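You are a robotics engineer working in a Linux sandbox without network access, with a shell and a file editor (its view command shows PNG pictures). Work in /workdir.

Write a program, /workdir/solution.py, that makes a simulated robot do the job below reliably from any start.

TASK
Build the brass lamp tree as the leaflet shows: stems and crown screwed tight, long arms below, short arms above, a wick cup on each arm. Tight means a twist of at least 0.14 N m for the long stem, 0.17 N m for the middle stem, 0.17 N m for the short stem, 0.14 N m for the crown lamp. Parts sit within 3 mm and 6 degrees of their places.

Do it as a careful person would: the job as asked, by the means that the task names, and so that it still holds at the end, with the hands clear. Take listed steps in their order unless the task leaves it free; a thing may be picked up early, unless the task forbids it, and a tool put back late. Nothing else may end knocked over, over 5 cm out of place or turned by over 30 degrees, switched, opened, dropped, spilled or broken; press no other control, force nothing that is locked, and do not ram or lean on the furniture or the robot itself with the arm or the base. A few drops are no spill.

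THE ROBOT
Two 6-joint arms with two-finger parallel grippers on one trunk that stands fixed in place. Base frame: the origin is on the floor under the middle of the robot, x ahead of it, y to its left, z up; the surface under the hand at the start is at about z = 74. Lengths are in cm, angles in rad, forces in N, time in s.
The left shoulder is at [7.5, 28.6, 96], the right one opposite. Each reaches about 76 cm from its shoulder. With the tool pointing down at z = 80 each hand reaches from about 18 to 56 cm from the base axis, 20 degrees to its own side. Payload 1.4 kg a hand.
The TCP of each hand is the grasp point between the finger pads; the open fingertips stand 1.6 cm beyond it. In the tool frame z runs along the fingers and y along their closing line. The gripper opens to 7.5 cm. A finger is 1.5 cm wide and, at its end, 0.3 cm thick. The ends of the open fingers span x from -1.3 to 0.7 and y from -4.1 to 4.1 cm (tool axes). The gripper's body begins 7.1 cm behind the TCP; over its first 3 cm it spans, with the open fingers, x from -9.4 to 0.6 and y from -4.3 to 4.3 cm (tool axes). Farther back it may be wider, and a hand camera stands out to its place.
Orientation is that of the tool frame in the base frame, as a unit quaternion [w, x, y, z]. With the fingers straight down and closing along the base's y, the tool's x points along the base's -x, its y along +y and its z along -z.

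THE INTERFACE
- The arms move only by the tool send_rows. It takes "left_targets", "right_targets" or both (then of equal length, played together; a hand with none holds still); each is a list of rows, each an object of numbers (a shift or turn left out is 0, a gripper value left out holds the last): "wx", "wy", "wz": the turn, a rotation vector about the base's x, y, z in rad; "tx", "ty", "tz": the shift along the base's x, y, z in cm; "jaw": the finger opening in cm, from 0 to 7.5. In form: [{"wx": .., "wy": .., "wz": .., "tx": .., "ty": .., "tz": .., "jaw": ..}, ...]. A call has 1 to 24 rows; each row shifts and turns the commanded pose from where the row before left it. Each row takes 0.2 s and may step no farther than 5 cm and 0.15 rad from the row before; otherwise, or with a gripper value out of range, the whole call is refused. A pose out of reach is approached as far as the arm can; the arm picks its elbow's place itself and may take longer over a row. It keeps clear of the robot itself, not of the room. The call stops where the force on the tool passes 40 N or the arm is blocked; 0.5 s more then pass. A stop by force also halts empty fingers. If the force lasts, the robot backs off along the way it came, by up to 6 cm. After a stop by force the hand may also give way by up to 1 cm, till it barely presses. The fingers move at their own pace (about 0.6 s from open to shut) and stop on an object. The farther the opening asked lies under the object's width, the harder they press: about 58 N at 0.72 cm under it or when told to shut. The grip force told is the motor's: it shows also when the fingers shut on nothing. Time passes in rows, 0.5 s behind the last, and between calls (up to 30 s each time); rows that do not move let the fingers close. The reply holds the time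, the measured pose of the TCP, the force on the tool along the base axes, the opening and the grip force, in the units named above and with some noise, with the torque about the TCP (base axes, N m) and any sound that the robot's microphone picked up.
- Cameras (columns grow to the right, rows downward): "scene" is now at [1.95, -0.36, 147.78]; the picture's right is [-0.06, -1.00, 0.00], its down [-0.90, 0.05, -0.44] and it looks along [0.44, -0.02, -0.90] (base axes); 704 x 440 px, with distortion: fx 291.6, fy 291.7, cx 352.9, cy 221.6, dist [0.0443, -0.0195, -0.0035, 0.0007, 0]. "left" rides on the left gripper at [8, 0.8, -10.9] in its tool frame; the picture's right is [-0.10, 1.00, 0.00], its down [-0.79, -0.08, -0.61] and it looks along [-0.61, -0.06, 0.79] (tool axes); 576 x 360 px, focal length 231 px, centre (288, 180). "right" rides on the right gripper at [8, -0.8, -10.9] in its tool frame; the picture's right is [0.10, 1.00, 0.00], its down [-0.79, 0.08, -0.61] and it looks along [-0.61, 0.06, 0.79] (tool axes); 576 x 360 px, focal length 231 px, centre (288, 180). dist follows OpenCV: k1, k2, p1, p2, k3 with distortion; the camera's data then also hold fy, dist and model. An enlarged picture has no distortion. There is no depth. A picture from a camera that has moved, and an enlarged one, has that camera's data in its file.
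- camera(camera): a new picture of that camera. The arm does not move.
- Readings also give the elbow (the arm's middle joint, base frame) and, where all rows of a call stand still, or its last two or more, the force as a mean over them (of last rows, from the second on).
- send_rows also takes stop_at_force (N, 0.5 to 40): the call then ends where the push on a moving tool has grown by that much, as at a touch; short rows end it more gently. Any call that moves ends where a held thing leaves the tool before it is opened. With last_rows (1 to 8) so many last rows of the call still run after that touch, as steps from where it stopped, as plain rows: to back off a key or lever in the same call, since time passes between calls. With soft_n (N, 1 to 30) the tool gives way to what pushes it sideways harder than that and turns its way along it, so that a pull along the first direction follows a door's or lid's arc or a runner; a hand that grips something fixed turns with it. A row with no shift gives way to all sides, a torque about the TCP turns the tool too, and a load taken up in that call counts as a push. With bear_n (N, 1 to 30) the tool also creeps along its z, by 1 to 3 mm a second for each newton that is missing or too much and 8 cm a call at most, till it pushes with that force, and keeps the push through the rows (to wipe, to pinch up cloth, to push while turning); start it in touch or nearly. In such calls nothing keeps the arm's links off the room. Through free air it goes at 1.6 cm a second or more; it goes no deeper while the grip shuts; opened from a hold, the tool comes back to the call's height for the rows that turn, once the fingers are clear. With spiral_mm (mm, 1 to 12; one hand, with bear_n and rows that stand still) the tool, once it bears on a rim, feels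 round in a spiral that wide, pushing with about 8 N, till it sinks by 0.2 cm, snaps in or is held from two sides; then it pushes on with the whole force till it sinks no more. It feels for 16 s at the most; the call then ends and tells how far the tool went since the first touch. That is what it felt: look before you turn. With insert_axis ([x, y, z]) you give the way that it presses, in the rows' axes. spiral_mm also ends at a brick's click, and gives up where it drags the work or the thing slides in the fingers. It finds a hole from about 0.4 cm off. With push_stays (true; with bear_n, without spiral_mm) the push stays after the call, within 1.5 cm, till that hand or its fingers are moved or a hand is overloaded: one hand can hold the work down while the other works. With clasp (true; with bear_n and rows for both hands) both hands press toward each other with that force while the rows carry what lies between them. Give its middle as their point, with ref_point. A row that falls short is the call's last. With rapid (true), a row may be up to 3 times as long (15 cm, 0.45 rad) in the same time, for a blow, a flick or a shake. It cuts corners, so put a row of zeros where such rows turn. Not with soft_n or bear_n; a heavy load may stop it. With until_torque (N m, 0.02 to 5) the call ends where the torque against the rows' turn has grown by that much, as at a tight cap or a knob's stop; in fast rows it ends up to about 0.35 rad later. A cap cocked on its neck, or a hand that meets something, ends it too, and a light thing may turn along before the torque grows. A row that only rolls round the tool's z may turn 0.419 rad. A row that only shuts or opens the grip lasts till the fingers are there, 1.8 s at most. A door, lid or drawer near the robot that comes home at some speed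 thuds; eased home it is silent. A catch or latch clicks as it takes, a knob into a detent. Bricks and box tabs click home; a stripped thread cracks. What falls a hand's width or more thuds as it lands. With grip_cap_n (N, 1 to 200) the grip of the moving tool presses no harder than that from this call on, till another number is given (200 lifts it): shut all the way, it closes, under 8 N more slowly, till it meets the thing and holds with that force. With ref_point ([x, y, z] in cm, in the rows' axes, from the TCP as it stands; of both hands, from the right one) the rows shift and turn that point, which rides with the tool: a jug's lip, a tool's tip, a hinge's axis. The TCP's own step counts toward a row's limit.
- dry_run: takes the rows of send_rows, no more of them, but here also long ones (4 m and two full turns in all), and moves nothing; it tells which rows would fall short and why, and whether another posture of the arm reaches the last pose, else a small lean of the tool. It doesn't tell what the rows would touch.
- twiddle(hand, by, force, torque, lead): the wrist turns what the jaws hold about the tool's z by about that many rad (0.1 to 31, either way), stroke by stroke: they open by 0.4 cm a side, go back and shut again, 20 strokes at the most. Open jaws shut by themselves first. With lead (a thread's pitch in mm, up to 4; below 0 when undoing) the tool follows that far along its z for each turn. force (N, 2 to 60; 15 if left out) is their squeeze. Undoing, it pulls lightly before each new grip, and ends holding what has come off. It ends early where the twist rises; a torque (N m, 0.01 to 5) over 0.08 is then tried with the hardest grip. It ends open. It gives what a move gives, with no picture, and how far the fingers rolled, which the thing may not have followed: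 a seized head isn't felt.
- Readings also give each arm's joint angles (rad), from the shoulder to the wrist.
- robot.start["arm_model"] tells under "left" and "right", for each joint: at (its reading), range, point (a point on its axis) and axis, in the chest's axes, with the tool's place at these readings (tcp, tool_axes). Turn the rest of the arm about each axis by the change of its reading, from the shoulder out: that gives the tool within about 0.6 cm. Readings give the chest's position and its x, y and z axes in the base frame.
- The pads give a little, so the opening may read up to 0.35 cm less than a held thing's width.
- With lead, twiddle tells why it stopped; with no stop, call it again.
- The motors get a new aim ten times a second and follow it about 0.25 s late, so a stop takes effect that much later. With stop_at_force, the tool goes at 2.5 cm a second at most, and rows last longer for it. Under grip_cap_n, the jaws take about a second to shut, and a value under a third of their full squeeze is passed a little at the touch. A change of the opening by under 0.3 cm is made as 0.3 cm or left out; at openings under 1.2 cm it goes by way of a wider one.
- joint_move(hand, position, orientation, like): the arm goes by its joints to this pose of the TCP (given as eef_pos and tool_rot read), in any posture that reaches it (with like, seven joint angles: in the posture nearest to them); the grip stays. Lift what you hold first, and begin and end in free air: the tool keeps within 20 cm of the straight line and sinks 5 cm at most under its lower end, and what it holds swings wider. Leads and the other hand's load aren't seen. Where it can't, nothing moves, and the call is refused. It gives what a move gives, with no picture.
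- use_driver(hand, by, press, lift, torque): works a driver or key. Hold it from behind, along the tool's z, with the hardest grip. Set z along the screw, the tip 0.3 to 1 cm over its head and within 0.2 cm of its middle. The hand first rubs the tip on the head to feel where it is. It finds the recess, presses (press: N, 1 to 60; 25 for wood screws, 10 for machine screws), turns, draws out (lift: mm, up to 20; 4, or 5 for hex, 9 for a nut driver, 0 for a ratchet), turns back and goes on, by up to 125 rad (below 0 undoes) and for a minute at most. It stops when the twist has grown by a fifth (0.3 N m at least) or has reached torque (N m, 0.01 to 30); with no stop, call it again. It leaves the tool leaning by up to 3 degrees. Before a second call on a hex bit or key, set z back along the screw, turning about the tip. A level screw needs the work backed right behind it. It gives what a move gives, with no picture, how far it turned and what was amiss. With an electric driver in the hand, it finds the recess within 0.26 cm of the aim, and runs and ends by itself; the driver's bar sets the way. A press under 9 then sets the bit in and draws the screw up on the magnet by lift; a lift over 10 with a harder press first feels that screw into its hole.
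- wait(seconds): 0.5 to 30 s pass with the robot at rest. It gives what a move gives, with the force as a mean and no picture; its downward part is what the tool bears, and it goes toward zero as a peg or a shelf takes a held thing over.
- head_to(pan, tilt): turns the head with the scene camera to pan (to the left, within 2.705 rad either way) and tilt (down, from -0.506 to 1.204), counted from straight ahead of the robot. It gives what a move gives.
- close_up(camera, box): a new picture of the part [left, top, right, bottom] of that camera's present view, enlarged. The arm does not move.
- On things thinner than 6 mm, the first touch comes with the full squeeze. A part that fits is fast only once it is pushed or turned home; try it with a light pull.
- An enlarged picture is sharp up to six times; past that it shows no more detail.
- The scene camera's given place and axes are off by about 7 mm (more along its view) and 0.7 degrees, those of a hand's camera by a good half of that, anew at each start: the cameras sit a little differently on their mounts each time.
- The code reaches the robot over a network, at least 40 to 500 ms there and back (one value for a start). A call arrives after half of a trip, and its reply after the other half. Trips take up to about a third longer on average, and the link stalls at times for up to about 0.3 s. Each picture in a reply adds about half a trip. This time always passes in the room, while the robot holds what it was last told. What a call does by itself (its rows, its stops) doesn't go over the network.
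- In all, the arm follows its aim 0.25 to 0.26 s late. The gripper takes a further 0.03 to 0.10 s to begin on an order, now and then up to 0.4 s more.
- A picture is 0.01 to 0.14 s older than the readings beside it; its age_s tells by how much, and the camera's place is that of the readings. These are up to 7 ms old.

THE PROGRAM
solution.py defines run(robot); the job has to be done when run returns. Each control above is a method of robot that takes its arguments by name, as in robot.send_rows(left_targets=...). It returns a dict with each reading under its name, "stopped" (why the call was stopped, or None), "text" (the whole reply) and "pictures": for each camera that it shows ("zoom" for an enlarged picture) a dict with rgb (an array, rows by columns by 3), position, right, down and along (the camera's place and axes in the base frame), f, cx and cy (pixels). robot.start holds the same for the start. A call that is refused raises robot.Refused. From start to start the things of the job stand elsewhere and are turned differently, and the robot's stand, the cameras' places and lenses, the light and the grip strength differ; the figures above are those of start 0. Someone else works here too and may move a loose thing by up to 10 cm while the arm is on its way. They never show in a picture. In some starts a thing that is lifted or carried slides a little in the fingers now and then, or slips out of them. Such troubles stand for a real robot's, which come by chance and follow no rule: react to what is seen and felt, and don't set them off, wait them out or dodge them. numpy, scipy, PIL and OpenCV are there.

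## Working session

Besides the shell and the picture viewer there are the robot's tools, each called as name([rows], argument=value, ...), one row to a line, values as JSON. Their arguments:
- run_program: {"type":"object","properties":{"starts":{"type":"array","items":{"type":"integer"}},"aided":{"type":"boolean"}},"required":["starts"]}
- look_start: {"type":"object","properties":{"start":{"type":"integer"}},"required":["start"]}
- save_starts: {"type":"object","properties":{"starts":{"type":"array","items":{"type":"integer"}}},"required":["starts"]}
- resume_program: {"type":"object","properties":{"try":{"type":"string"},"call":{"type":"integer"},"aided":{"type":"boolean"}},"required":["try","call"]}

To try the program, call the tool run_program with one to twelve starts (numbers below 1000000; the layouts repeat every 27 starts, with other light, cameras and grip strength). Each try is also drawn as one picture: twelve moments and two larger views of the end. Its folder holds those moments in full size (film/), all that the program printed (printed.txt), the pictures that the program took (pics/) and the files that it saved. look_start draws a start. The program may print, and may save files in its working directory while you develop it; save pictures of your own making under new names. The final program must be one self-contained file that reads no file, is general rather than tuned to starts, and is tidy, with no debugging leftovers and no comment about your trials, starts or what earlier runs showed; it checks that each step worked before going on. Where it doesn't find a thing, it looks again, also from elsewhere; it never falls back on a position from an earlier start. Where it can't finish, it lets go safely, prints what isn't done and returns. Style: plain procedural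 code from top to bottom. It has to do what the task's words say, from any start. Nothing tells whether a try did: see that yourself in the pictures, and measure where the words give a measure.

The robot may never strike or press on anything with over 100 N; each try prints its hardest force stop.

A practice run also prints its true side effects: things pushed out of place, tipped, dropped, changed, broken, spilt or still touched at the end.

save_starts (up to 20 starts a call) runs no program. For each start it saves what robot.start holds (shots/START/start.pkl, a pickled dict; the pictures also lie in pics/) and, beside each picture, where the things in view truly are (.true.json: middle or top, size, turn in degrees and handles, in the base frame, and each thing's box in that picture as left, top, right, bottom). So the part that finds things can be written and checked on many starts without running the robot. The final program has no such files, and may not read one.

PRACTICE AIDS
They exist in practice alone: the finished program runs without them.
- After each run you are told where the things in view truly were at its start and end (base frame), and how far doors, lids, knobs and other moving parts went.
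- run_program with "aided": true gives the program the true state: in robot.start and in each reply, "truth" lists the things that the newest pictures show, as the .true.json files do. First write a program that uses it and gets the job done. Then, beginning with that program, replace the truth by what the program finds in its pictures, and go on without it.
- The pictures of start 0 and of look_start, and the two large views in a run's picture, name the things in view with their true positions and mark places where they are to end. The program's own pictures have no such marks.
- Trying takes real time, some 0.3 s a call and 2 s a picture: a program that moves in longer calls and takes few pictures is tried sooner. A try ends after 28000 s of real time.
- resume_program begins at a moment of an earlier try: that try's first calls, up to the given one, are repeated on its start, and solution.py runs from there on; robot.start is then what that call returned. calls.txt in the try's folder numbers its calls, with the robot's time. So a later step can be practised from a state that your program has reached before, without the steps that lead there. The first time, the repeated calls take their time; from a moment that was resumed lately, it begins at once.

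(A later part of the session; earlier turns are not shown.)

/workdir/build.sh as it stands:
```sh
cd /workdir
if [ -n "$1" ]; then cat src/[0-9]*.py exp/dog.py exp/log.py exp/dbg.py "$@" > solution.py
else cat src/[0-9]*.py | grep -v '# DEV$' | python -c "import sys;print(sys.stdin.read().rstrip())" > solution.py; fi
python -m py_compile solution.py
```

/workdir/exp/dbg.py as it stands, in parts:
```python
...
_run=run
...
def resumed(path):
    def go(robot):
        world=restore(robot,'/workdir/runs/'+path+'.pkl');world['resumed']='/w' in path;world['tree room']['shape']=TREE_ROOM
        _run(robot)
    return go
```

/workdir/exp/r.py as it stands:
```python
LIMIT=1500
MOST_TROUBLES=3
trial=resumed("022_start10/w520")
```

```bash
cd /workdir && cat src/90_main.py src/85_recover.py
```

```text
# ---------------------------------------------------------------- building the tree

ELBOW_ROOM, MOST_TROUBLES = 13, 30


def choose_site(world):
    """Settles which hand builds the tree and where: near its shoulder, with few parts in the way or out of its reach."""
    spots = free_spots(world, world["boards"] + world["fixtures"], 6.8)[:, :2]
    parts = np.array([middle(thing)[:2] for thing in world["loose"] if thing["kind"] != "foot"])
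    crowding = np.clip((ELBOW_ROOM + 1 - cdist(spots, parts)), 0, 1).sum(1) + 0.03 * abs(spots[:, 1])
    costs = np.array([crowding + ((norm(spots - base[:2, 3]) - 31) / 4.5) ** 4 + np.sum(norm(parts - base[:2, 3]) > 60)
                      for base in SHOULDERS.values()])
    side, best = np.unravel_index(np.argmin(costs), costs.shape)
    world.update(builder=list(world["hands"].values())[side], site=spots[best])
    helper = world["helper"] = world["hands"][OTHER[world["builder"]["side"]]]
    world["tree room"] = {"T": shift(*world["site"], TABLE), "shape": TREE_ROOM}
    x, y = world["site"] - (38, 20 * SIDE[helper["side"]])
    world["lookout"] = viewpoint(world, helper, (*world["site"], TABLE + 14), max(np.hypot(x, y), 40), 0.3, np.arctan2(y, x))
    say('SITE', world['builder']['side'], world['site'].round(1), 'D %.1f crowd %.1f cost %.1f' % (norm(world['site'] - world['builder']['base'][:2, 3]), crowding[best], costs.min()), (forward(helper['base'], world['lookout']) @ helper['camera']['T'])[:3, 3].round(0))  # DEV


def stand_foot(world, foot, part):
    """Moves the things that the tree would stand in the way of, and stands the foot on the site."""
    for thing in sorted(without(world["loose"], foot), key=lambda thing: norm(middle(thing)[:2] - world["site"])):
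        hands = world["builder"], world["helper"]
        if (norm(middle(thing)[:2] - world["site"]) < ELBOW_ROOM
                or not any(len(ways_to_take(world, hand, thing, 0, [world["tree room"]])[0]) > 5 for hand in hands)):
            if any(len(ways_to_take(world, hand, thing, 0)[0]) for hand in hands):
                move_aside(world, thing)
    goals = shift(*world["site"], TABLE) @ turn(2, np.arange(24) * np.pi / 12)
    plan = cheapest(plan_carry(world, hand, foot, goals) for hand in world["hands"].values())
    if plan["cost"] == np.inf:
        move_aside(world, foot)
        plan = plan_carry(world, world["builder"], foot, goals)
    check(plan["cost"] < np.inf, "no grasp takes the foot to its site")
    pick(world, plan)
    set_down(world, plan["hand"], plan["goal"])
    part["T"] = shift(*foot["T"][:2, 3], TABLE)
    world.update(loose=without(world["loose"], foot), tree=[part])


def turn_seat(world, hub):
    """Turns the lower hub's slots half away from the builder, and one of the upper hub's midway between two of them."""
    x, y, _ = apply(inverse(placed(hub["parent"])), world["builder"]["base"][:3, 3])
    if hub["kind"] == "three-slot hub":
        x, y, _ = (inverse(placed(hub["parent"])) @ placed(world["tree"][2]))[:3, 0]
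    hub["T"] = hub["seat"] = shift(*hub["seat"][:3, 3]) @ turn(2, np.arctan2(y, x) + np.pi / 4)


def due_parts(world):
    """The parts that are not done, in the leaflet's order."""
    return [part for part in world["parts"] if not part["done"]]


def add_part(world):
    """Does the next step of the leaflet. An arm may go into any free slot of its hub; those that lie flat have first choice."""
    begun = [part for part in world["tree"] if not part["done"]]
    part = (begun + due_parts(world))[0]
    kind = part["kind"]
    if not begun:
        things = sorted((thing for thing in world["loose"] if thing["kind"] == kind),
                        key=lambda thing: norm(middle(thing)[:2] - world["site"]) + 100 * thing["troubles"])
        check(things, "no " + kind + " is to be seen")
        if kind == "foot":
            stand_foot(world, things[0], part)
        elif kind in ARM_REACH:
            on_tree = [thing for thing in things if middle(thing)[2] > TABLE + 9]
            flat = [thing for thing in things if thing["T"][2, 2] < 0.7 and thing["troubles"] < 2]
            part = fetch(world, on_tree or flat or things, [other for other in due_parts(world) if other["kind"] == kind])
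            mount(world, part)
        else:
            if kind in SLOTS:
                turn_seat(world, part)
            mount(world, fetch(world, things[:1], [part]))
    if kind in TWISTS:
        screw_down(world, part)
        find_tree(world)
        check(is_seated(world, part), "the " + kind + " is not screwed home")
    part["done"], world["in work"] = True, None


def build_tree(world):
    """Builds as much of the tree as is left, and looks it over."""
    if "site" in world:
        look_again(world)
    else:
        get_ready(world)
        if missing_kinds(world):
            survey(world)
        choose_site(world)
    for _ in due_parts(world):
        save(world, 'w%d' % STATE['n'])  # DEV
        add_part(world)
    find_tree(world)
    check(not due_parts(world), "a part seems to have left its place")


def run(robot):
    world = {"robot": robot, "hands": {side: make_hand(robot, side) for side in SIDE}, "parts": lamp_tree(),
             "boards": [], "loose": [], "tree": [], "fixtures": [], "in work": None, "free twists": [0.08]}
    world = STATE.get('world', world)  # DEV
    for job, tries in ((build_tree, MOST_TROUBLES), (clear_hands, 4)):
        for _ in range(tries):
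            try:
                job(world)
                break
            except (RuntimeError, robot.Refused) as trouble:
                print("Trouble:", trouble)
                say('TROUBLE', trouble); save(world, 't%d' % STATE['n'])  # DEV
    left = [part["kind"] for part in due_parts(world)]
    print("Not done: " + ", ".join(left) if left else "The lamp tree is built.")


# ---------------------------------------------------------------- looking again

TREE_ROOM = turned((11.2, 0), (11.2, 16), (8.5, 16.5), (8.5, 23.2), (3, 23.5), (3, 28.5))


def put_away(world, hand):
    """Sets the held thing down on a free spot: as it rests best, or else as it is held."""
    thing = hand["held"]
    rests = np.vstack([spare_places(world, thing, rest) for rest in rests_of(thing["kind"]) * 5])
    rests = rests @ turn(2, RANDOM.uniform(0, 2 * np.pi, len(rests)) * (thing["kind"] not in ARM_REACH))
    goals = np.vstack([rests, spare_places(world, thing, placed(thing))])
    costs = 0.02 * norm((goals - placed(thing))[:, :3, 3]) - 0.5 * goals[:, 2, 2] + 3 * (np.arange(len(goals)) >= len(rests))
    costs = work_costs(hand, goals @ inverse(thing["T"]), np.full(len(goals), hand["jaw"]), obstacles(world), costs)
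    check(costs.min() < np.inf, "no place to set down the " + thing["kind"])
    set_down(world, hand, goals[np.argmin(costs)])


def clear_hands(world):
    """Lifts the hands off whatever they touch, empties them and parks them."""
    hands = sorted(world["hands"].values(), key=lambda hand: hand["held"] is None)
    for hand in hands:
        take_readings(hand, world["robot"].wait(seconds=0.5))
        hand["held"] = hand["held"] if hand["jaw"] > 0.2 else None
        if not hand["held"] and hand["jaw"] < WIDE_OPEN - 0.3:
            set_jaws(hand, opening_for(hand["jaw"]))
        q = joints_for(hand["base"], shift(0, 0, np.arange(5)) @ hand["T"])
        gap = gaps(body_balls(hand, q, hand["jaw"]), obstacles(world), 2)
        rising = np.cumprod((gap > min(gap[0], 0.3) - 0.1) & (joint_room(hand, q) > 0)) > 0
        if rising[1] and (hand["held"] or gap[0] < 2):
            follow(hand, list(q[rising][1:]), 0.3, free=False, may_stop=True)
    for hand in hands:
        if hand["held"]:
            put_away(world, hand)
        travel(world, hand, PARKED[hand["side"]], WIDE_OPEN)
        restate_aim(hand)
        reset_base(hand)


def is_gone(views, frame, others):
    """Whether the views show a frame's place, but not its shape there."""
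    given = frame["T"]
    shares, counts, _ = fit([(view, frame) for view in views], [belief(frame, 0.1, 0.02)], others, (0.2, 0.1, 0.05))
    frame["T"] = given
    if match(shares, counts) < 0.65: say('  gone?', frame['kind'], middle(frame).round(0), shares.round(2), counts)  # DEV
    return counts.sum() > 30 and match(shares, counts) < (0.5 if frame["kind"] in KIT else 0.25)


def trunk_of(world):
    return [part for part in world["tree"] if part["kind"] not in ("cup", *ARM_REACH)]


def find_foot(world, view):
    """Measures anew where the tree stands, for it may slide on the table."""
    foot, trunk, others = world["tree"][0], trunk_of(world), frames_in(world)
    given, tries = foot["T"], []
    for slide in [np.zeros(3)] + likely_shifts(view, trunk, others, 11):
        foot["T"] = moved(given, slide)
        settle(view, foot, [])
        tries.append((refit(view, trunk, foot, (0.3, 0.3, 0.001), 1e-4, others, 1.5) - 0.01 * norm(slide), foot["T"]))
    foot["T"] = max(tries, key=lambda t: t[0])[1]
    say('FOOT', np.round([t[0] for t in tries], 2), (10 * difference(foot['T'], given)[:3]).round(1))  # DEV


def turn_to_arms(view, hub, arms, others):
    """Turns a hub about its axis until the arms in it lie on the view's edges."""
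    given, tries = hub["T"], []
    period = 2 * np.pi / (len(arms) if len(arms) == SLOTS[hub["kind"]] else 1)
    for angle in wrap(np.arange(0, period, 0.08), period):
        hub["T"] = given @ turn(2, angle)
        shares, counts, _ = fit([(view, arm) for arm in arms], [belief(hub, *SEAT_PLAY[hub["kind"]])], others, (0.25, 0.1))
        tries.append((match(shares, counts), hub["T"]))
        if tries[0][0] > 0.72:
            break
    say('  arms', np.round([t[0] for t in tries], 2))  # DEV
    hub["T"] = max(tries, key=lambda t: t[0])[1]


def find_tree(world):
    """Measures anew how the tree stands and how its hubs are turned, and notes arms and cups that seem to be gone."""
    hand, foot = world["builder"], world["tree"][0]
    reset_base(hand)
    travel(world, hand, viewpoint(world, hand, apply(foot["T"], (0, 0, 16)), 26, 0.9), WIDE_OPEN)
    points, others = apply(foot["T"], skin(TREE_ROOM)[::20]), frames_in(world)
    views = [still_view(world, camera, points) for camera in (world["scene"], hand["camera"])]
    find_foot(world, views[0])
    for view in views:
        refit(view, trunk_of(world), view["camera"], 0.3, 0.002, others, 1.5)
    for hub in (part for part in world["tree"] if part["kind"] in SLOTS):
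        arms = [part for part in world["tree"] if part["parent"] is hub and part["done"]]
        if arms:
            turn_to_arms(views[0], hub, arms, others)
        else:
            turn_to_slots(views, hub, others)
        fit([(view, part) for view in views for part in [hub] + arms], [belief(hub, *SEAT_PLAY[hub["kind"]])], others, (0.1, 0.05))
        say('HUB', hub['kind'], 'yaw %.1f' % np.degrees(np.arctan2(*placed(hub)[1::-1, 0])), true_of(world, middle(hub), (hub['kind'],)))  # DEV
    for part in world["tree"]:
        if part["kind"] in ("cup", *ARM_REACH) and not any(other["parent"] is part for other in world["tree"]):
            part["done"] &= not is_gone(views, part, others)
    for view in views: snap(view, world['tree'], others, 'tree')  # DEV


def examine(world, part):
    """Looks at a doubtful part of the tree, from several sides if need be. One that is out of place counts as loose."""
    hand, seated = world["builder"], None
    travel(world, world["helper"], world["lookout"], WIDE_OPEN)
    for steepness in (0.5, 0.9, 0.3):
        if seated is None:
            travel(world, hand, viewpoint(world, hand, middle(part), 20, steepness), WIDE_OPEN)
            seated = is_seated(world, part, UNSCREWED if part["kind"] in TWISTS else 0.2)
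    if not seated:
        world["tree"] = without(world["tree"], part)
        world["loose"] += [] if seated is None else [make_thing(part["kind"], placed(part))]


def look_closer(world, scene_view, place, guesses):
    """Looks for missing things round a place with a hand's camera, and takes in those that suit both views."""
    hand = min(world["hands"].values(), key=lambda hand: norm(hand["base"][:3, 3] - place))
    q = viewpoint(world, hand, place, 22, 1.3, needed=False)
    if q is None:
        return
    travel(world, hand, q, WIDE_OPEN)
    view = still_view(world, hand["camera"], place[None], 8)
    small = shrunk(view, view["f"] / (8 * project(view, place)[1]))
    region = cv2.circle(np.zeros(small["rgb"].shape[:2], np.uint8), project(small, place)[0].astype(int).tolist(), 80, 1, -1)
    others = frames_in(world)
    found = find_parts(view, small, region, missing_kinds(world), world["boards"], others[len(world["boards"]):])[0]
    found += [dict(thing) for thing in guesses if norm(middle(thing) - place) < 5]
    for thing in found:
        shares, counts, _ = fit([(view, thing), (scene_view, thing)], [belief(thing, 0.3, 0.05)], others, (0.3, 0.15, 0.08, 0.04))
        say('  closer', thing['kind'], middle(thing).round(1), '%.2f' % thing['quality'], shares.round(2), counts)  # DEV
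        thing["quality"] = match(shares, counts)
    snap(view, found, others, 'closer')  # DEV
    take_in(world, [thing for thing in found if thing["quality"] > 0.55])


def survey(world):
    """Looks over the table again, forgets the things that have moved, and searches for all that are missing."""
    for hand in world["hands"].values():
        travel(world, hand, PARKED[hand["side"]], WIDE_OPEN)
    view, others, troubled = overview(world), frames_in(world), world["in work"]
    small = shrunk(view, view["f"] / 640)
    _, wood, cloth, paper = materials(small["rgb"])
    region = find_table(small, cloth, paper)[2]
    if any(is_gone([view], board, others) for board in world["boards"]):
        world["boards"] = max(find_boards(view, small, wood & region), world["boards"], key=len)
    world["loose"] = [thing for thing in world["loose"] if thing is not troubled and not is_gone([view], thing, others)]
    kept, known = len(world["loose"]), frames_in(world)[len(world["boards"]):]
    found, puzzles = find_parts(view, small, region, missing_kinds(world), world["boards"], known)
    say('SURVEY', missing_kinds(world), [(t['kind'], middle(t).round(0), round(t['quality'], 2)) for t in found], np.round(puzzles))  # DEV
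    snap(view, world['loose'] + found, others, 'survey')  # DEV
    blind_spots = [apply(board["T"], (0, y, 1)) for board in world["boards"] for y in (-7, 7)]
    blind_spots += [foot["T"][:3, 3] + (x, y, 1) for foot in world["tree"][:1] for x, y in ((11, 0), (4, 11), (4, -11))]
    for place in [middle(thing) for thing in found] + puzzles[:4] + blind_spots:
        if missing_kinds(world):
            look_closer(world, view, place, found)
    take_in(world, found)
    for thing in world["loose"][kept:]:
        thing["troubles"] = troubled["troubles"] + 1 if troubled and thing["kind"] == troubled["kind"] else 0


def look_again(world):
    """Finds out how things stand after a step has failed."""
    if world.pop('resumed', 0): return  # DEV
    clear_hands(world)
    if world["tree"]:
        find_foot(world, overview(world))
        find_tree(world)
    for part in [part for part in world["tree"] if not part["done"]]:
        examine(world, part)
    survey(world)
```

```bash
cd /workdir && cat src/80_skills.py
```

```text
# ---------------------------------------------------------------- handling things

FULL_GRIP, CROWN_GRIP = 200, 30
PITCH, THREAD, UNSCREWED = 0.125, 0.5, 0.8


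def reparent(frame, parent):
    frame.update(T=placed(frame) if parent is None else inverse(placed(parent)) @ placed(frame), parent=parent)


def pick(world, plan):
    """Grips a loose thing as planned and lifts it."""
    hand, thing, grasp, name = plan["hand"], plan["thing"], plan["grasp"], "the " + plan["thing"]["kind"]
    say('PICK', name, hand['side'], middle(thing).round(1), 'up %.2f w %.2f lean %.0f cost %.2f' % (thing['T'][2, 2], plan['width'], np.degrees(np.arccos(-(thing['T'] @ grasp)[2, 2])), plan['cost']))  # DEV
    reset_base(hand)
    world["in work"] = thing
    travel_to(world, hand, moved(thing["T"] @ grasp, STAND_OFF * UP), opening_for(plan["width"]))
    check(look_at(world, hand, thing), name + " is not where it was")
    home_in(hand, moved(thing["T"] @ grasp, 2.8 * UP), within=(0.3, 0.3, 0.8), turned_within=0.03)
    check(look_at(world, hand, thing), name + " is not before the fingers")
    glide(hand, moved(thing["T"] @ grasp, 0.1 * UP))
    home_in(hand, thing["T"] @ grasp, (0, 0, 1), (0.15, 0.15, 0.13), 0.02)
    set_jaws(hand, 0, grip_cap_n=FULL_GRIP)
    say('  jaw', hand['jaw'])  # DEV
    check(max(0.25, plan["width"] - 1) < hand["jaw"] < plan["width"] + 0.3, "the fingers missed " + name)
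    world["loose"] = without(world["loose"], thing)
    thing.update(T=inverse(grasp), parent=hand)
    hand["held"] = thing
    above = moved(hand["T"], 3.5 * UP)
    glide(hand, above)
    home_in(hand, above, within=(2, 2, 1), turned_within=0.1)
    check(look_at(world, hand, thing), name + " slipped")


def let_go(hand):
    """Opens the fingers and lifts them. Returns the thing that they held."""
    thing, hand["held"] = hand["held"], None
    reparent(thing, None)
    set_jaws(hand, opening_for(hand["jaw"]))
    glide(hand, moved(hand["T"], STAND_OFF * UP))
    return thing


def set_down(world, hand, goal):
    """Stands the held thing on the table in that pose; by feel, if the camera can't make it out."""
    thing = hand["held"]
    say('SET DOWN', goal[:3, 3].round(1), 'up %.2f' % goal[2, 2])  # DEV
    travel_to(world, hand, moved(goal, STAND_OFF * UP) @ inverse(thing["T"]))
    seen, T = look_at(world, hand, thing), goal @ inverse(thing["T"])
    if seen:
        glide(hand, moved(T, 0.7 * UP))
        home_in(hand, moved(T, 0.5 * UP), within=(0.5, 0.5, 0.3))
    touch = {} if seen else {"stop_at_force": 12, "may_stop": True}
    glide(hand, moved(hand["T"], (T[2, 3] - hand["T"][2, 3] - 0.4) * UP), free=False, carrying=False, **touch)
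    world["loose"].append(let_go(hand))
    thing["T"] = moved(thing["T"], (TABLE - points_of(thing)[:, 2].min()) * UP)
    check(look_at(world, hand, thing), "the " + thing["kind"] + " did not stay as it was set down")


def move_aside(world, thing):
    grasps, widths, costs = grasps_for(make_thing(thing["kind"], np.eye(4)))
    plan = plan_move(world, thing, grasps, widths, costs + 1 + grasps[:, 2, 2], [world["tree room"]])
    check(plan["cost"] < np.inf, "no grasp reaches the " + thing["kind"])
    pick(world, plan)
    set_down(world, plan["hand"], plan["goal"])


def fetch(world, things, parts):
    """Gets one of the things into the builder's hand by a grasp that suits one of the parts, and returns that part.

    If need be, it is set down on the way, by either hand.
    """
    builder, kind = world["builder"], parts[0]["kind"]
    turns = turn(2, np.linspace(0, 2 * np.pi, 1 if kind in ARM_REACH else SLOTS.get(kind, 24), endpoint=False))
    goals = np.vstack([placed(part["parent"]) @ part["seat"] @ turns for part in parts])
    grasps, widths, costs = grasps_for(make_thing(kind, np.eye(4)), 6000)
    costs = work_costs(builder, RANDOM.choice(goals, len(grasps)) @ grasps, widths, world["tree"], 2 * costs, 3000)
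    check(np.isfinite(costs).any(), "no grasp suits the place of the " + kind)
    ready = [a[np.isfinite(costs)] for a in (grasps, widths, costs)]
    for _ in range(6):
        plan = direct = cheapest(plan_carry(world, builder, thing, goals, care=1) for thing in things)
        if direct["cost"] > costs.min() + 1.2:
            plan = cheapest([direct] + [plan_move(world, thing, *ready) for thing in things])
        if plan["cost"] == np.inf:
            around = sorted(without(world["loose"], things[0]), key=lambda other: norm(middle(other) - middle(things[0])))
            check(around, "no grasp reaches the " + kind)
            move_aside(world, around[0])
            continue
        pick(world, plan)
        if plan is direct:
            part = parts[plan["choice"] // len(turns)]
            part["seat"] = part["seat"] @ turns[plan["choice"] % len(turns)]
            return part
        set_down(world, plan["hand"], plan["goal"])
        things = [plan["thing"]]
    check(False, "the " + kind + " does not come to hand")


def insert(world, hand, part):
    """Lowers the held thing onto the seat of a part, or onto the start of its thread."""
    thing, kind = hand["held"], part["kind"]
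    rise = TAB if kind in ARM_REACH else STUD + HUB_HEIGHT * (kind in SLOTS)
    tip = shift(0, 0, -TAB * (kind in ARM_REACH))
    depth, leeway = 0.4 if kind in TWISTS else rise, 0.045 if kind in ARM_REACH else 0.09

    def mouth():
        return placed(part["parent"]) @ part["seat"] @ shift(0, 0, rise) @ tip

    def tool_at(x, y, z):
        return mouth() @ shift(x, y, z) @ inverse(thing["T"] @ tip)

    def tip_place():
        return (inverse(mouth()) @ placed(thing) @ tip)[:3, 3]

    def by_shoulder(q, up):
        return q + [0, up / jacobian_at(hand["base"], q, (thing["T"] @ tip)[:3, 3])[2, 1], 0, 0, 0, 0]

    def tell(text): say(' ', text, (10 * tip_place()).round(1), (1e3 * difference(placed(thing) @ tip, mouth())[3:]).round(0), brief(hand))  # DEV
    say('INSERT', kind, 'lean %.0f' % np.degrees(np.arccos(-tool_at(0, 0, 0)[2, 2])))  # DEV
    travel_to(world, hand, tool_at(0, 0, 1.8))
    check(watch(world, hand, thing, GRIP_PLAY, part), "the " + kind + " slipped")
    home_in(hand, tool_at(0, 0, 0.9), (thing["T"] @ tip)[:3, 3], (0.3, 0.3, 0.4), 0.02)
    for aside in 0.08 * np.array([(0, 0), (0, 0), (0, 1), (0, -1), (1, 0), (-1, 0)]):
        for k in range(3):
            over = forward(hand["base"], by_shoulder(joints_for(hand["base"], tool_at(*aside, 0)), np.clip(tip_place()[2], 0.35, 0.55)))
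            if k and norm(((over - hand["T"]) @ thing["T"] @ tip)[:2, 3]) < 1.25 * leeway:
                break
            home_in(hand, over, (thing["T"] @ tip)[:3, 3], (leeway, leeway, 0.17))
            if k < 2:
                check(watch(world, hand, thing, GRIP_PLAY, part), "the " + kind + " slipped")
        tell('over')  # DEV
        follow(hand, [by_shoulder(hand["q"], -0.7 - tip_place()[2])], 0.06, free=False)
        tell('down')  # DEV
        if tip_place()[2] < -0.25:
            break
        follow(hand, [by_shoulder(hand["q"], 0.6)], 0.2, free=False)
    check(tip_place()[2] < -0.25, "the " + kind + " does not go in")
    for push in (0.4, 1.2, 2.4):
        glide(hand, tool_at(0, 0, -depth - push), 0.15, free=False, carrying=False)
        tell('pushed')  # DEV
        if tip_place()[2] < 0.1 - depth:
            break


def is_seated(world, part, highest=0.2):
    """Whether the cameras show a part upright on its seat, or at most so high above it; None if they don't show it."""
    if not watch(world, world["builder"], part, ((0.1, 0.1, 0.3), 0.05), part):
        return None
    off = inverse(part["seat"]) @ part["T"]
    say('SEAT', part['kind'], (10 * off[:3, 3]).round(1), (1e3 * rotvec(off[:3, :3])).round(0))  # DEV
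    return bool(norm(off[:2, 3]) < 0.25 and -0.3 < off[2, 3] < highest and angle_between(off[:3, 2], UP) < 0.09)


def mount(world, part):
    """Puts the thing in the builder's hand in as a part of the tree, and sees that it sits there."""
    hand, kind = world["builder"], part["kind"]
    travel(world, world["helper"], world["lookout"], WIDE_OPEN)
    insert(world, hand, part)
    part["T"] = inverse(placed(part["parent"])) @ placed(hand["held"])
    world["tree"].append(part)
    let_go(hand)
    check(is_seated(world, part, UNSCREWED if kind in TWISTS else 0.2), "the " + kind + " does not sit in its place")


def screw_down(world, part):
    """Turns a part home in long strokes, and at last bit by bit, until the twist has grown well beyond the one asked for."""
    hand, kind = world["builder"], part["kind"]
    width, grip = (5.6, CROWN_GRIP) if kind == "crown" else (2.16, FULL_GRIP)
    wide = min(width + 2.5, WIDE_OPEN)
    travel(world, world["helper"], world["lookout"], WIDE_OPEN)
    travel_to(world, hand, moved(plan_stroke(hand, part)[0], 2.8 * UP), wide)
    check(is_seated(world, part, UNSCREWED), "the " + kind + " is not on its thread")
    stroke, height = plan_stroke(hand, part), (inverse(part["seat"]) @ part["T"])[2, 3]
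    home_in(hand, moved(stroke[0], 2 * UP), within=(0.4, 0.4, 1), turned_within=0.03)
    glide(hand, stroke[0])
    twists, sunk, at = [0], 0, 0
    for _ in range(80):
        easy_steps = int((min(height, THREAD) - 0.05 - sunk) / PITCH * 2 * np.pi / STROKE_STEP)
        end = min(at + max(easy_steps, 2 if twists[-1] > 0.08 else 6), len(stroke) - 1)
        depths = np.minimum(sunk + (np.arange(len(stroke)) - at) * STROKE_STEP / (2 * np.pi) * PITCH, height)
        q = joints_for(hand["base"], moved(stroke, -(depths + 0.1)[:, None] * UP))
        follow(hand, list(q[end:at:-4][::-1]), 1.5, free=False, before=[0] * (at == 0), may_stop=True, grip_cap_n=grip)
        check(abs(hand["jaw"] - width) < 0.5, "the fingers missed the " + kind)
        twist = hand["reply"][hand["side"] + "_wrist_torque"][2]
        world["free twists"] += [twist] * (easy_steps > 11)
        twists.append(twist - np.median(world["free twists"]))
        say('  stroke', at, end, '%.2f' % sunk, hand['jaw'], twist, lagof(hand)[5], true_of(world, middle(part), ('foot', 'hub', kind)) if twists[-1] > .08 else '')  # DEV
        tight = min(twists[-2:]) > 1.3 * TWISTS[kind]
        if tight:
            break
        sunk, at = depths[end], end
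        if end > len(stroke) - 3:
            follow(hand, list(q[:end:6][::-1]), 2.3, free=False, before=[wide])
            at = 0
    set_jaws(hand, wide)
    glide(hand, moved(hand["T"], 3 * UP))
    part["T"] = part["seat"]
    check(tight, "the " + kind + " does not get tight")
```

```bash
cd /workdir && python - <<'E'
s=open('exp/dbg.py').read()
s=s.replace("""        _run(robot)
    return go""","""        global make_hand
        make_hand=lambda r,s:None
        _run(robot)
    return go""")
open('exp/dbg.py','w').write(s)
E
bash build.sh exp/r.py; cat exp/dog.py exp/log.py; cat src/60_motion.py src/65_look.py
```

```text
import signal, faulthandler
class TimeUp(BaseException): pass
def watchdog(seconds):
    def ring(*a): raise TimeUp()
    try: faulthandler.dump_traceback_later(seconds+90,exit=True,file=open('hang.txt','w'))
    except Exception as e: print('no faulthandler',e)
    try: signal.signal(signal.SIGALRM,ring);signal.alarm(seconds)
    except Exception as e: print('no alarm',e)
import pickle,time
np.set_printoptions(precision=3,suppress=True,linewidth=200)
LOG=[]
def shot(robot,tag,cam,box=None):
    r=robot.camera(camera=cam) if box is None else robot.close_up(camera=cam,box=[float(b) for b in box])
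    p=dict(r['pictures'][cam if box is None else 'zoom'])
    p.update(tag=tag,cam=cam,box=box,read={k:v for k,v in r.items() if k not in('pictures','text')})
    LOG.append(p);return p
def dump():
    for p in LOG: p['rgb']=cv2.imencode('.png',p['rgb'])[1]
    pickle.dump(LOG,open('log.pkl','wb'))
# ---------------------------------------------------------------- moving the arms
# An arm's errors are the offsets of its joints' readings, the shift and turn of its shoulder, and how much
# each joint sags. Besides, friction leaves each joint short of its aim by bias + way * friction, which is
# added to the aims and learnt anew from every move.

USUAL_ERRORS = np.r_[0, 0, 0, 0, 0, -0.01, 0, 0, -0.1, 0, -0.013, 0, 0, 2.2e-4, 0.4e-4, 5.4e-4, 8e-4, 0]
ERROR_SPREADS = np.r_[0.007, 0.004, 0.005, 0.04, 0.03, 0.04, 1.4, 1, 0.3, 0.004, 0.005, 0.015, np.full(6, 1e-4)]
FRICTION = np.array([0.0075, 0.0045, 0.005, 0.017, 0.014, 0.0135])
FRICTION_BY_LEVER = np.array([0, 5.2e-4, 5.5e-4, 2e-4, 6e-4, 0])
USUAL_BIAS = np.array([0, -0.003, -0.0035, -0.001, 0, 0.003])
STIFFNESS = np.array([7000, 7000, 7000, 950, 900, 1000])
JOINT_SCATTER = np.array([0.002, 0.0025, 0.003, 0.002, 0.0015, 0.002])
PARKED = {side: np.array([1.5 * sign, 0, 1.55, 1.3, 0, 0]) for side, sign in SIDE.items()}


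def check(worked, trouble):
    """A step that fails raises RuntimeError; the robot then looks again and plans anew."""
    if not worked:
        raise RuntimeError(trouble)


def read_joints(reply, side):
    """Joint angles, made finer with the tool pose that is read beside them."""
    j, s = reply[side + "_joint angles"], SIDE[side]
    q = np.array([-s * j[0], j[1], j[3], j[4], s * (j[5] - np.pi / 2), -s * j[6]])
    T = pose(Rotation.from_quat(np.roll(reply[side + "_tool_rot"], -1)).as_matrix(), reply[side + "_eef_pos"])
    weights = np.repeat([0.06, 0.6], 3)
    J = jacobian(SHOULDERS[side], q) * weights[:, None]
    return q + np.linalg.solve(J.T @ J + np.eye(6), J.T @ (weights * difference(T, forward(SHOULDERS[side], q))))


def jacobian_at(base, q, point):
    """How the joints move and turn a point of the tool."""
    J = jacobian(base, q)
    J[:3] += np.cross(J[3:].T, forward(base, q)[:3, :3] @ point).T
    return J


def sag_levers(q):
    return -jacobian_at(np.eye(4), q, (-4, 0, -9))[2]


def make_hand(robot, side):
    """A hand is the frame of its tool, with all that is known of its arm."""
    hand = {"robot": robot, "side": side, "parent": None, "held": None, "errors": USUAL_ERRORS.copy(),
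            "bias": np.zeros(6), "friction": np.zeros(6), "reply": robot.start,
            "aim": forward(SHOULDERS[side], read_joints(robot.start, side))}
    hand["camera"] = {"T": camera_mount(side), "parent": hand, "name": side, "lens": robot.start["pictures"][side]}
    reset_base(hand)
    return hand


def reset_base(hand):
    """Drops the correction that pictures gave for the place where the hand was."""
    hand["base"] = nudged(SHOULDERS[hand["side"]], hand["errors"][6:12])
    take_readings(hand, hand["reply"])


def take_readings(hand, reply):
    read = read_joints(reply, hand["side"])
    offset = hand["errors"][:6] + hand["errors"][12:] * sag_levers(read)
    hand.update(q=read + offset, offset=offset, jaw=reply[hand["side"] + "_gripper_width"], reply=reply)
    hand["T"] = forward(hand["base"], hand["q"])
    arm = carry_balls(inverse(hand["T"]), arm_balls(hand["base"], hand["q"]))
    hand["shape"] = ball_shape(np.vstack([gripper_balls(hand["jaw"]), arm]))


def learn_errors(hand, sightings):
    """Fits the arm's errors to sightings: joint readings, the tool's true pose and its covariance."""
    for _ in range(5):
        errors = hand["errors"]
        base = nudged(SHOULDERS[hand["side"]], errors[6:12])
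        hessian = np.diag(ERROR_SPREADS ** -2)
        gradient = hessian @ (USUAL_ERRORS - errors)
        for read, T, covariance in sightings:
            q = read + errors[:6] + errors[12:] * sag_levers(read)
            J, by_base = jacobian(base, q), np.eye(6)
            by_base[:3, 3:] = np.cross(np.eye(3), T[:3, 3] - base[:3, 3]).T
            A = np.hstack([J, by_base, J * sag_levers(read)])
            miss = difference(T, forward(base, q))
            weight = np.linalg.inv(2 * covariance + np.diag(np.repeat([0.07, 0.003], 3) ** 2))
            weight /= np.sqrt(1 + miss @ weight @ miss / 12)
            hessian, gradient = hessian + A.T @ weight @ A, gradient + A.T @ weight @ miss
        hand["errors"] = errors + np.linalg.solve(hessian, gradient)
    reset_base(hand)


def joint_room(hand, q):
    """How far the nearest joint is from the end of its range, or from folding the hand onto the upper arm."""
    room = np.array(np.minimum(q - hand["offset"] - LOWEST, HIGHEST + hand["offset"] - q).min(-1))
    folded = (room > 0) & (q[..., 2] + q[..., 3] > 2.8)
    if folded.any():
        frames = links(hand["base"], q[folded])
        outmost = apply(inverse(frames[1]) @ frames[-1], OUTMOST[:, :3])
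        gap = norm(outmost - np.maximum(outmost[..., 2:], 0) * UP) - OUTMOST[:, 3]
        room[folded] = np.minimum(room[folded], (gap.min(-1) - 6.5) / 20)
    return room


def send(hand, steps, **options):
    """Sends the tool's aim through poses, and the jaws to openings. Tells why it was stopped, if it was."""
    for first in range(0, len(steps), 24):
        rows, aim = [], hand["aim"]
        for step in steps[first:first + 24]:
            if np.ndim(step):
                rows.append(dict(zip(("tx", "ty", "tz", "wx", "wy", "wz"), difference(step, aim).tolist())))
                aim = step
            else:
                rows.append({"jaw": float(step)})
        take_readings(hand, hand["robot"].send_rows(**{hand["side"] + "_targets": rows}, **options))
        if hand["reply"]["stopped"] or "out of reach" in hand["reply"]["text"]:
            hand["aim"] = forward(SHOULDERS[hand["side"]], hand["q"] - hand["offset"])
            return hand["reply"]["stopped"] or "out of reach"
        hand["aim"] = aim
    return None


def restate_aim(hand):
    """Gives the arm its aim as a whole pose, since a stop leaves it known only roughly."""
    quaternion = np.roll(Rotation.from_matrix(hand["aim"][:3, :3]).as_quat(), 1)
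    take_readings(hand, hand["robot"].joint_move(hand=hand["side"], position=hand["aim"][:3, 3].tolist(), orientation=quaternion.tolist(),
                                                 like=hand["reply"][hand["side"] + "_joint angles"]))


def aims_through(hand, corners, pace=1.0):
    """Aims of the tool, a row apart, that take the joints' aims along straight lines through these corners."""
    base, aims = SHOULDERS[hand["side"]], []
    corners = np.clip([joints_for(base, hand["aim"]), *(corners - hand["offset"])], LOWEST - [0, 0, 0.05, 0, 0, 0], HIGHEST)
    for a, b in zip(corners, corners[1:]):
        J = jacobian(base, np.linspace(a, b, 9))
        count = int(max(norm(J[:, :3] @ (b - a)).max() / 4.6, norm(J[:, 3:] @ (b - a)).max() / 0.14) / pace) + 1
        aims += list(forward(base, np.linspace(a, b, count + 1)[1:]))
    return aims


def droop(hand, q, carrying=True):
    """How far the aims must lie from the joints to bear the arm and its load."""
    weight = WEIGHTS[hand["held"]["kind"]] * carrying if hand["held"] else 0
    return USUAL_BIAS + hand["bias"] + weight * jacobian(hand["base"], q)[2] / STIFFNESS


def follow(hand, path, pace=1.0, free=True, carrying=True, before=(), after=(), may_stop=False, **options):
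    """Moves the joints through a path, making up for their friction; free says that the tool touches nothing."""
    corners, here, way = [], hand["q"], np.full(6, np.nan)
    for q in path:
        last_way, way = way, np.sign(q - here) * (abs(q - here) > 0.0005)
        lag = droop(hand, q, carrying) + way * (FRICTION + FRICTION_BY_LEVER * abs(sag_levers(q)) + hand["friction"])
        if np.any(way != last_way):
            corners.append(here + lag)
        corners.append(q + lag)
        last, here = here, q
    aims = aims_through(hand, corners, pace)
    stopped = send(hand, [*before, *aims, *after] + aims[-1:] * (1 + (abs(here - last).max() > 0.05)), rapid=pace > 1, **options)
    check(may_stop or not stopped, "the " + hand["side"] + " arm was stopped: " + str(stopped))
    check(may_stop or abs(here - hand["q"]).max() < 0.25, "the " + hand["side"] + " arm does not follow")
    if free:
        surprise = np.clip(here - hand["q"], -0.03, 0.03) * abs(way) * 0.8
        surprise += 0.003 * way * (way * (hand["q"] - last) < np.minimum(0.0015, 0.4 * abs(here - last)))
        friction = np.clip(hand["friction"] + 0.3 * surprise * way, -0.006, 0.012)
        hand["bias"] = np.clip(hand["bias"] + surprise - way * (friction - hand["friction"]), -0.06, 0.06)
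        hand["friction"] = friction


def glide(hand, goal, pace=0.3, **options):
    """Takes the tool straight to a pose."""
    step = difference(goal, hand["T"])
    count = int(max(norm(step[:3]) / 2, norm(step[3:]) / 0.13)) + 1
    follow(hand, [joints_for(hand["base"], nudged(hand["T"], step * (k + 1) / count)) for k in range(count)], pace, **options)


def set_jaws(hand, jaw, **options):
    """Aims the joints at where they stand, so that the arm neither presses nor springs, and moves the jaws."""
    aims = aims_through(hand, [hand["q"] + droop(hand, hand["q"], False)])
    send(hand, [*aims, aims[-1], jaw], **options)


def home_in(hand, goal, point=(0, 0, 0), within=(0.08, 0.08, 0.12), turned_within=0.012):
    """Brings the tool to a pose, most exactly at that point of it, by the joints that do it best."""
    weights = 1 / np.r_[within, np.full(3, turned_within)]
    choices = (np.arange(1, 64)[:, None] >> np.arange(6)) % 2
    for _ in range(7):
        miss = weights * difference(goal @ shift(*point), hand["T"] @ shift(*point))
        if norm(miss[:3]) < 1 and norm(miss[3:]) < 2:
            break
        J = weights[:, None] * jacobian_at(hand["base"], hand["q"], point)
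        steps = np.linalg.pinv(J * choices[:, None], 1e-3) @ miss
        cost = norm(steps @ J.T - miss) ** 2 + choices @ (0.3 * (norm(J.T) * JOINT_SCATTER) ** 2 + 0.02)
        follow(hand, [hand["q"] + np.clip(steps[np.argmin(cost)], -0.2, 0.2)])


# ---------------------------------------------------------------- looking
# The world holds the robot, its hands, the scene camera, the boards, the loose things and the tree.

# How far a thing may lie from where it is believed to be: the spreads of its shift and of its turn.
GRIP_PLAY = (0.2, 0.05, 0.2), (0.03, 0.1, 0.03)
TABLE_PLAY = (0.3, 0.3, 0.08), (0.03, 0.03, 0.1)
FOOT_PLAY = (0.1, 0.1, 0.01), (1e-4, 1e-4, 0.01)
SEAT_PLAY = {"four-slot hub": (0.01, (0.001, 0.001, 0.05)), "three-slot hub": (0.01, (0.001, 0.001, 0.05)),
             "long arm": (0.02, 0.015), "short arm": (0.02, 0.015)}


def frames_in(world):
    hands = list(world["hands"].values())
    return world["boards"] + world["loose"] + world["tree"] + hands + [h["held"] for h in hands if h["held"]]


def pixels_in(camera, points):
    """Where points of the room lie in a camera's whole picture."""
    lens = camera["lens"]
    local = apply(inverse(placed(camera)), points)
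    flat = local[..., :2] / np.maximum(local[..., 2:], 0.1)
    square = np.minimum(norm(flat)[..., None] ** 2, 2)
    k1, k2 = lens["dist"][:2] if lens.get("dist") is not None else (0, 0)
    return lens["f"] * flat * (1 + k1 * square + k2 * square ** 2) + [lens["cx"], lens["cy"]]


def picture_size(camera):
    return np.array(camera["lens"]["rgb"].shape[1::-1])


def enlarged(world, camera, corner, size):
    corner = np.clip(corner, 0, picture_size(camera) - size)
    return world["robot"].close_up(camera=camera["name"], box=np.r_[corner, corner + size].tolist())["pictures"]["zoom"]


def view_of(world, camera, points, border=0.6):
    """An enlarged view that holds these points of the room, with a border in cm."""
    whole = picture_size(camera)
    pixels = np.clip(pixels_in(camera, points), 0, whole)
    spare = border * camera["lens"]["f"] / norm(points - placed(camera)[:3, 3]).min()
    size = whole * np.clip(np.max((np.ptp(pixels, axis=0) + 2 * spare) / whole), 1 / 6, 1)
    return make_view(enlarged(world, camera, (pixels.min(0) + pixels.max(0) - size) / 2, size), camera)


def whole_view(world, camera):
    return make_view(world["robot"].camera(camera=camera["name"])["pictures"][camera["name"]], camera)


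def overview(world):
    """One fine view of the whole table from the scene camera."""
    camera = world["scene"]
    pixels = pixels_in(camera, np.array([(x, y, TABLE) for x in (17, 86) for y in (-66, 57)]))
    pixels, size = np.clip(pixels, 0, picture_size(camera)), picture_size(camera) / 4.4
    columns, lines = (np.linspace(low, high - side, int((high - low - side) / (0.88 * side)) + 2)
                      for low, high, side in zip(pixels.min(0), pixels.max(0), size))
    return make_view(stitched([enlarged(world, camera, (u, v), size) for v in lines for u in columns]), camera)


def still_view(world, camera, points, border=0.6):
    """An enlarged view whose camera stays where it is now."""
    return view_of(world, dict(camera, T=placed(camera), parent=None), points, border)


def points_of(frame):
    return apply(placed(frame), skin(frame["shape"]))


def match(shares, counts):
    """The share of all fitted contours that met an edge."""
    return shares @ counts / max(counts.sum(), 1)


def missing_kinds(world):
    present = [frame.get("kind") for frame in frames_in(world)]
    return [kind for kind, count in KIT.items() if present.count(kind) < count]


def take_in(world, found):
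    """Adds found things to the loose ones, the surest first, as far as the kit lacks them and their places are free."""
    for thing in sorted(found, key=lambda t: -t["quality"]):
        shared = [np.mean(shape_distance(other["shape"], apply(inverse(placed(other)), points_of(thing))) < 0.5)
                  for other in world["loose"] + world["tree"]]
        if thing["kind"] in missing_kinds(world) and max(shared, default=0) < 0.45:
            world["loose"].append(thing)


def leaflet_frame(edge):
    """A slab that leans back from the leaflet's lower edge."""
    along = (edge[1] - edge[0]) * np.sign(edge[1, 1] - edge[0, 1])
    half = norm(along) / 2 + 0.5
    return {"T": shift(*edge.mean(0)) @ turn(2, np.arctan2(-along[0], along[1])),
            "shape": make_shape([plate([(0, 0), (20, 0), (20, 30), (12, 30)], -half, half, 5)])}


def first_survey(world):
    """Finds the table, the leaflet, the boards and the parts. Returns the view that showed them."""
    view = overview(world)
    small = shrunk(view, view["f"] / 640)
    _, wood, cloth, paper = materials(small["rgb"])
    region = find_table(small, cloth, paper)[2]
    world["boards"] = find_boards(view, small, wood & region)
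    take_in(world, find_parts(view, small, region, list(KIT), world["boards"], [])[0])
    return view


def note_table(world, view):
    small = shrunk(view, view["f"] / 640)
    world["table"], edge, _ = find_table(small, *materials(small["rgb"])[2:])
    world["fixtures"] = [] if edge is None else [leaflet_frame(edge)]


def sighting(world, hand):
    """The tool's true pose as its camera sees it among the things on the table, with the pairs that show it."""
    view = whole_view(world, dict(hand["camera"]))
    tool = view["camera"]["parent"] = {"T": hand["T"], "shape": hand["shape"], "read": hand["q"] - hand["offset"]}
    eye = placed(view["camera"])
    seen = [f for f in world["boards"] + world["loose"]
            if in_picture(view, project(view, middle(f))[0]) and norm(middle(f) - eye[:3, 3]) < 50]
    if len(seen) < 3:
        return None
    tool["pairs"], tries = [(view, frame) for frame in seen], []
    depth = np.median([project(view, middle(frame))[1] for frame in seen])
    for roll in (0, -0.07, 0.07):
        rolled = eye @ turn(2, roll)
        tool["T"] = rolled @ inverse(hand["camera"]["T"])
        slide = likely_shifts(view, seen, [tool], 0.16 * depth, 1)[0]
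        aimed = pose(swing(rolled[:3, 2] * depth + 0.7 * slide, rolled[:3, 2]) @ rolled[:3, :3], rolled[:3, 3])
        tool["T"] = aimed @ inverse(hand["camera"]["T"])
        shares, counts, covariance = fit(tool["pairs"], [belief(tool, 1, 0.05)], [tool], (0.9, 0.5, 0.3, 0.15, 0.06))
        tries.append((match(shares, counts), tool["T"], covariance))
        if tries[-1][0] > 0.66:
            break
    share, tool["T"], tool["covariance"] = max(tries, key=lambda t: t[0])
    return tool if share > 0.52 else None


def adjust_all(world, view, tools):
    """Fits the scene camera, the things and the tools' poses to all their views together."""
    things = world["boards"] + world["loose"]
    beliefs = [belief(world["scene"], 0.5, 0.01)] + [belief(tool, 1, 0.05) for tool in tools]
    for thing in things:
        lifted = thing["kind"] in KIT and near_board(middle(thing), world["boards"], 4)
        tilt = 0.05 if lifted else 0.02 if thing["T"][2, 2] < 0.999 else 0.001
        beliefs.append(belief(thing, [2, 2, 0.3 if lifted else 0.01 + tilt], [tilt, tilt, 0.1]))
    pairs = [(view, thing) for thing in things] + [pair for tool in tools for pair in tool["pairs"]]
    fit(pairs, beliefs, things, (0.15, 0.08, 0.04))


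def find_mount(world, hand):
    """Measures how a hand's camera sits, from the outlines of the open fingers."""
    camera, fingers = hand["camera"], {"T": np.eye(4), "parent": hand, "shape": finger_outlines()}
    views = [whole_view(world, camera), make_view(enlarged(world, camera, (178, 110), np.array([220, 138])), camera)]
    given, tries = belief(camera, 0.4, 0.005), []
    for slide in likely_shifts(views[1], [fingers], [], 1.0):
        for depth in (-0.6, 0, 0.6):
            camera["T"] = moved(given[1], -slide @ hand["T"][:3, :3]) @ shift(0, 0, depth)
            shares, _, _ = fit([(view, fingers) for view in views], [given], spreads=(0.2, 0.15, 0.1, 0.05, 0.03))
            tries.append((shares.mean(), camera["T"]))
    share, best = max(tries, key=lambda t: t[0])
    camera["T"] = best if share > 0.7 else given[1]
    return share > 0.7


def refit(view, frames, free, shift_sigma, turn_sigma, others, reach=1.0):
    """Fits one free frame so that the frames lie on a view's edges, searching farther if need be."""
    pairs, given = [(view, frame) for frame in frames], belief(free, shift_sigma, turn_sigma)
    sense = -1 if any(free is link for link in lineage(view["camera"])) else 1
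    axes = np.eye(3) if free.get("parent") is None else placed(free["parent"])[:3, :3]
    best = (0, given[1])
    for slide in likely_shifts(view, frames, others, reach) + [np.zeros(3)]:
        free["T"] = moved(given[1], sense * slide @ axes)
        shares, counts, _ = fit(pairs, [given], others, (0.15, 0.08, 0.04, 0.025))
        best = max(best, (match(shares, counts) * (counts.sum() > 25), free["T"]), key=lambda b: b[0])
        if best[0] > 0.68:
            break
    free["T"] = best[1] if best[0] > 0.35 else given[1]
    return best[0]


def refit_thing(view, hand, thing, play, others):
    """Fits a thing to a view; one in the hand may have turned between the fingers."""
    given, best = thing["T"], (0, thing["T"])
    turns = [(1, 0)] + [(axis, sense * angle) for angle in (0.2, 0.45) for axis in (1, 0, 2) for sense in (1, -1)]
    for axis, angle in turns if thing is hand["held"] else turns[:1]:
        thing["T"] = shift(0, 0, 1) @ turn(axis, angle) @ shift(0, 0, -1) @ given
        share = refit(view, [thing], thing, *play, others) - 0.1 * abs(angle)
        best = max(best, (share, thing["T"]), key=lambda b: b[0])
        if best[0] > 0.66:
            break
    thing["T"] = best[1] if best[0] > 0.4 else given
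    return best[0]


def look_at(world, hand, thing):
    """Whether the hand's camera shows a thing about where it is believed to be; notes just where."""
    view = view_of(world, hand["camera"], points_of(thing), 1.0)
    return refit_thing(view, hand, thing, GRIP_PLAY if thing is hand["held"] else TABLE_PLAY, frames_in(world)) > 0.48


def watch(world, hand, thing, play, part):
    """Measures from all three cameras how a thing lies to the seat of a part. Tells whether it was seen."""
    others, support = frames_in(world), part["parent"]
    seat = (placed(support) @ part["seat"])[:3, 3]
    points = np.vstack([points_of(thing), seat + 3 * np.eye(3), seat - 3 * np.eye(3)])
    near = [p for p in without(world["tree"], thing) if norm(middle(p) - seat) < p["shape"]["radius"] + 5]
    views = [view_of(world, hand["camera"], points)]
    beliefs = [belief(hand, 0.15, 0.003), belief(world["tree"][0], *FOOT_PLAY)]
    refit(views[0], near, hand, 0.2, 0.003, others, 0.8)
    refit_thing(views[0], hand, thing, play, others)
    beliefs += [belief(thing, *play)] + [belief(link, *SEAT_PLAY[link["kind"]]) for link in lineage(support) if link["kind"] in SEAT_PLAY]
    for camera in (world["scene"], world["hands"][OTHER[hand["side"]]]["camera"]):
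        pixel = pixels_in(camera, seat)
        if np.all((pixel > 10) & (pixel < picture_size(camera) - 10)):
            view = still_view(world, camera, points)
            given = belief(view["camera"], 0.2, 0.002)
            if refit(view, near + [thing], view["camera"], 0.2, 0.002, others, 0.8) > 0.45:
                views.append(view)
                beliefs.append(given)
    before = inverse(placed(support)) @ placed(thing)  # DEV
    shares, counts, _ = fit([(view, frame) for view in views for frame in near + [thing]], beliefs, others, (0.15, 0.08, 0.04, 0.025))
    say('  watch', len(views), '%.2f' % match(shares, counts), shares[len(near)::len(near) + 1].round(2), counts[len(near)::len(near) + 1], (10 * difference(inverse(placed(support)) @ placed(thing), before)[:3]).round(1))  # DEV
    for view in views: snap(view, near + [thing], others, 'w')  # DEV
    hand["base"] = hand["T"] @ inverse(forward(np.eye(4), hand["q"]))
    return match(shares[len(near)::len(near) + 1], counts[len(near)::len(near) + 1]) > 0.48
```

resume_program(try="022_start10", call=520, aided=true)

```text
start 10: the program ran to its end; ended at 1748 s after 496 calls; force stops 0; side effects: none; picture: runs/026_start10/film.png
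truly, at the start (base frame, cm): lamp foot middle [41.1, -6.6, 76.4], turned 169.0 degrees; four-slot hub middle [38.6, -26.7, 74.9], turned 7.0 degrees; long lamp arm middle [63.4, -24.4, 75.4], turned -9.0 degrees; wick cup middle [52.9, -6.4, 75.4], turned 75.0 degrees; long lamp arm middle [46.1, -24.5, 74.9], turned -115.0 degrees; wick cup middle [65.5, -9.4, 75.4], turned 163.0 degrees; long lamp arm middle [37.2, -48.4, 75.4], turned -42.0 degrees; wick cup middle [37.4, -34.5, 75.4], turned 163.0 degrees; three-slot hub middle [33.6, 11.9, 74.9], turned -136.0 degrees; short lamp arm middle [61.1, -19.5, 75.2], turned 164.0 degrees; wick cup middle [29.9, -22.4, 75.4], turned 122.0 degrees; short lamp arm middle [62.1, -34.2, 75.2], turned 160.0 degrees; wick cup middle [28.4, -3.5, 75.4], turned -18.0 degrees; short lamp arm middle [61.8, -43.7, 75.2], turned 147.0 degrees; wick cup middle [28.1, -40.3, 75.4], turned -90.0 degrees; long stem middle [46.4, 2.6, 75.3], turned -147.0 degrees
truly, at the end (base frame, cm): lamp foot middle [29.4, -7.3, 76.4], turned 104.0 degrees; four-slot hub middle [29.4, -7.3, 85.1], turned 128.0 degrees; long lamp arm middle [23.9, -6.5, 86.0], turned 172.0 degrees; wick cup middle [52.9, -6.4, 75.4], turned 75.0 degrees; long lamp arm middle [30.1, -1.8, 85.9], turned 83.0 degrees; wick cup middle [65.5, -9.4, 75.4], turned 163.0 degrees; long lamp arm middle [34.9, -8.0, 85.9], turned -7.0 degrees; wick cup middle [37.4, -34.5, 75.4], turned 163.0 degrees; long lamp arm middle [28.7, -12.8, 86.0], turned -97.0 degrees; wick cup middle [40.5, -48.6, 75.4], turned -20.0 degrees; three-slot hub middle [29.4, -7.3, 92.3], turned 30.0 degrees; short lamp arm middle [27.3, -10.9, 93.2], turned -120.0 degrees; wick cup middle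 [29.9, -22.4, 75.4], turned 122.0 degrees; short lamp arm middle [27.3, -3.7, 93.2], turned 120.0 degrees; wick cup middle [33.2, -52.2, 75.4], turned -37.0 degrees; short lamp arm middle [61.9, -43.1, 74.5], turned -178.0 degrees
Trouble: the right arm was stopped: stopped in row 6 (right hand): the held thing left the tool; the commanded pose is now the measured one
Trouble: the fingers missed the short arm
Trouble: the short arm does not come to hand
Not done: short arm, crown, cup, cup, cup, cup, cup, cup, cup
```

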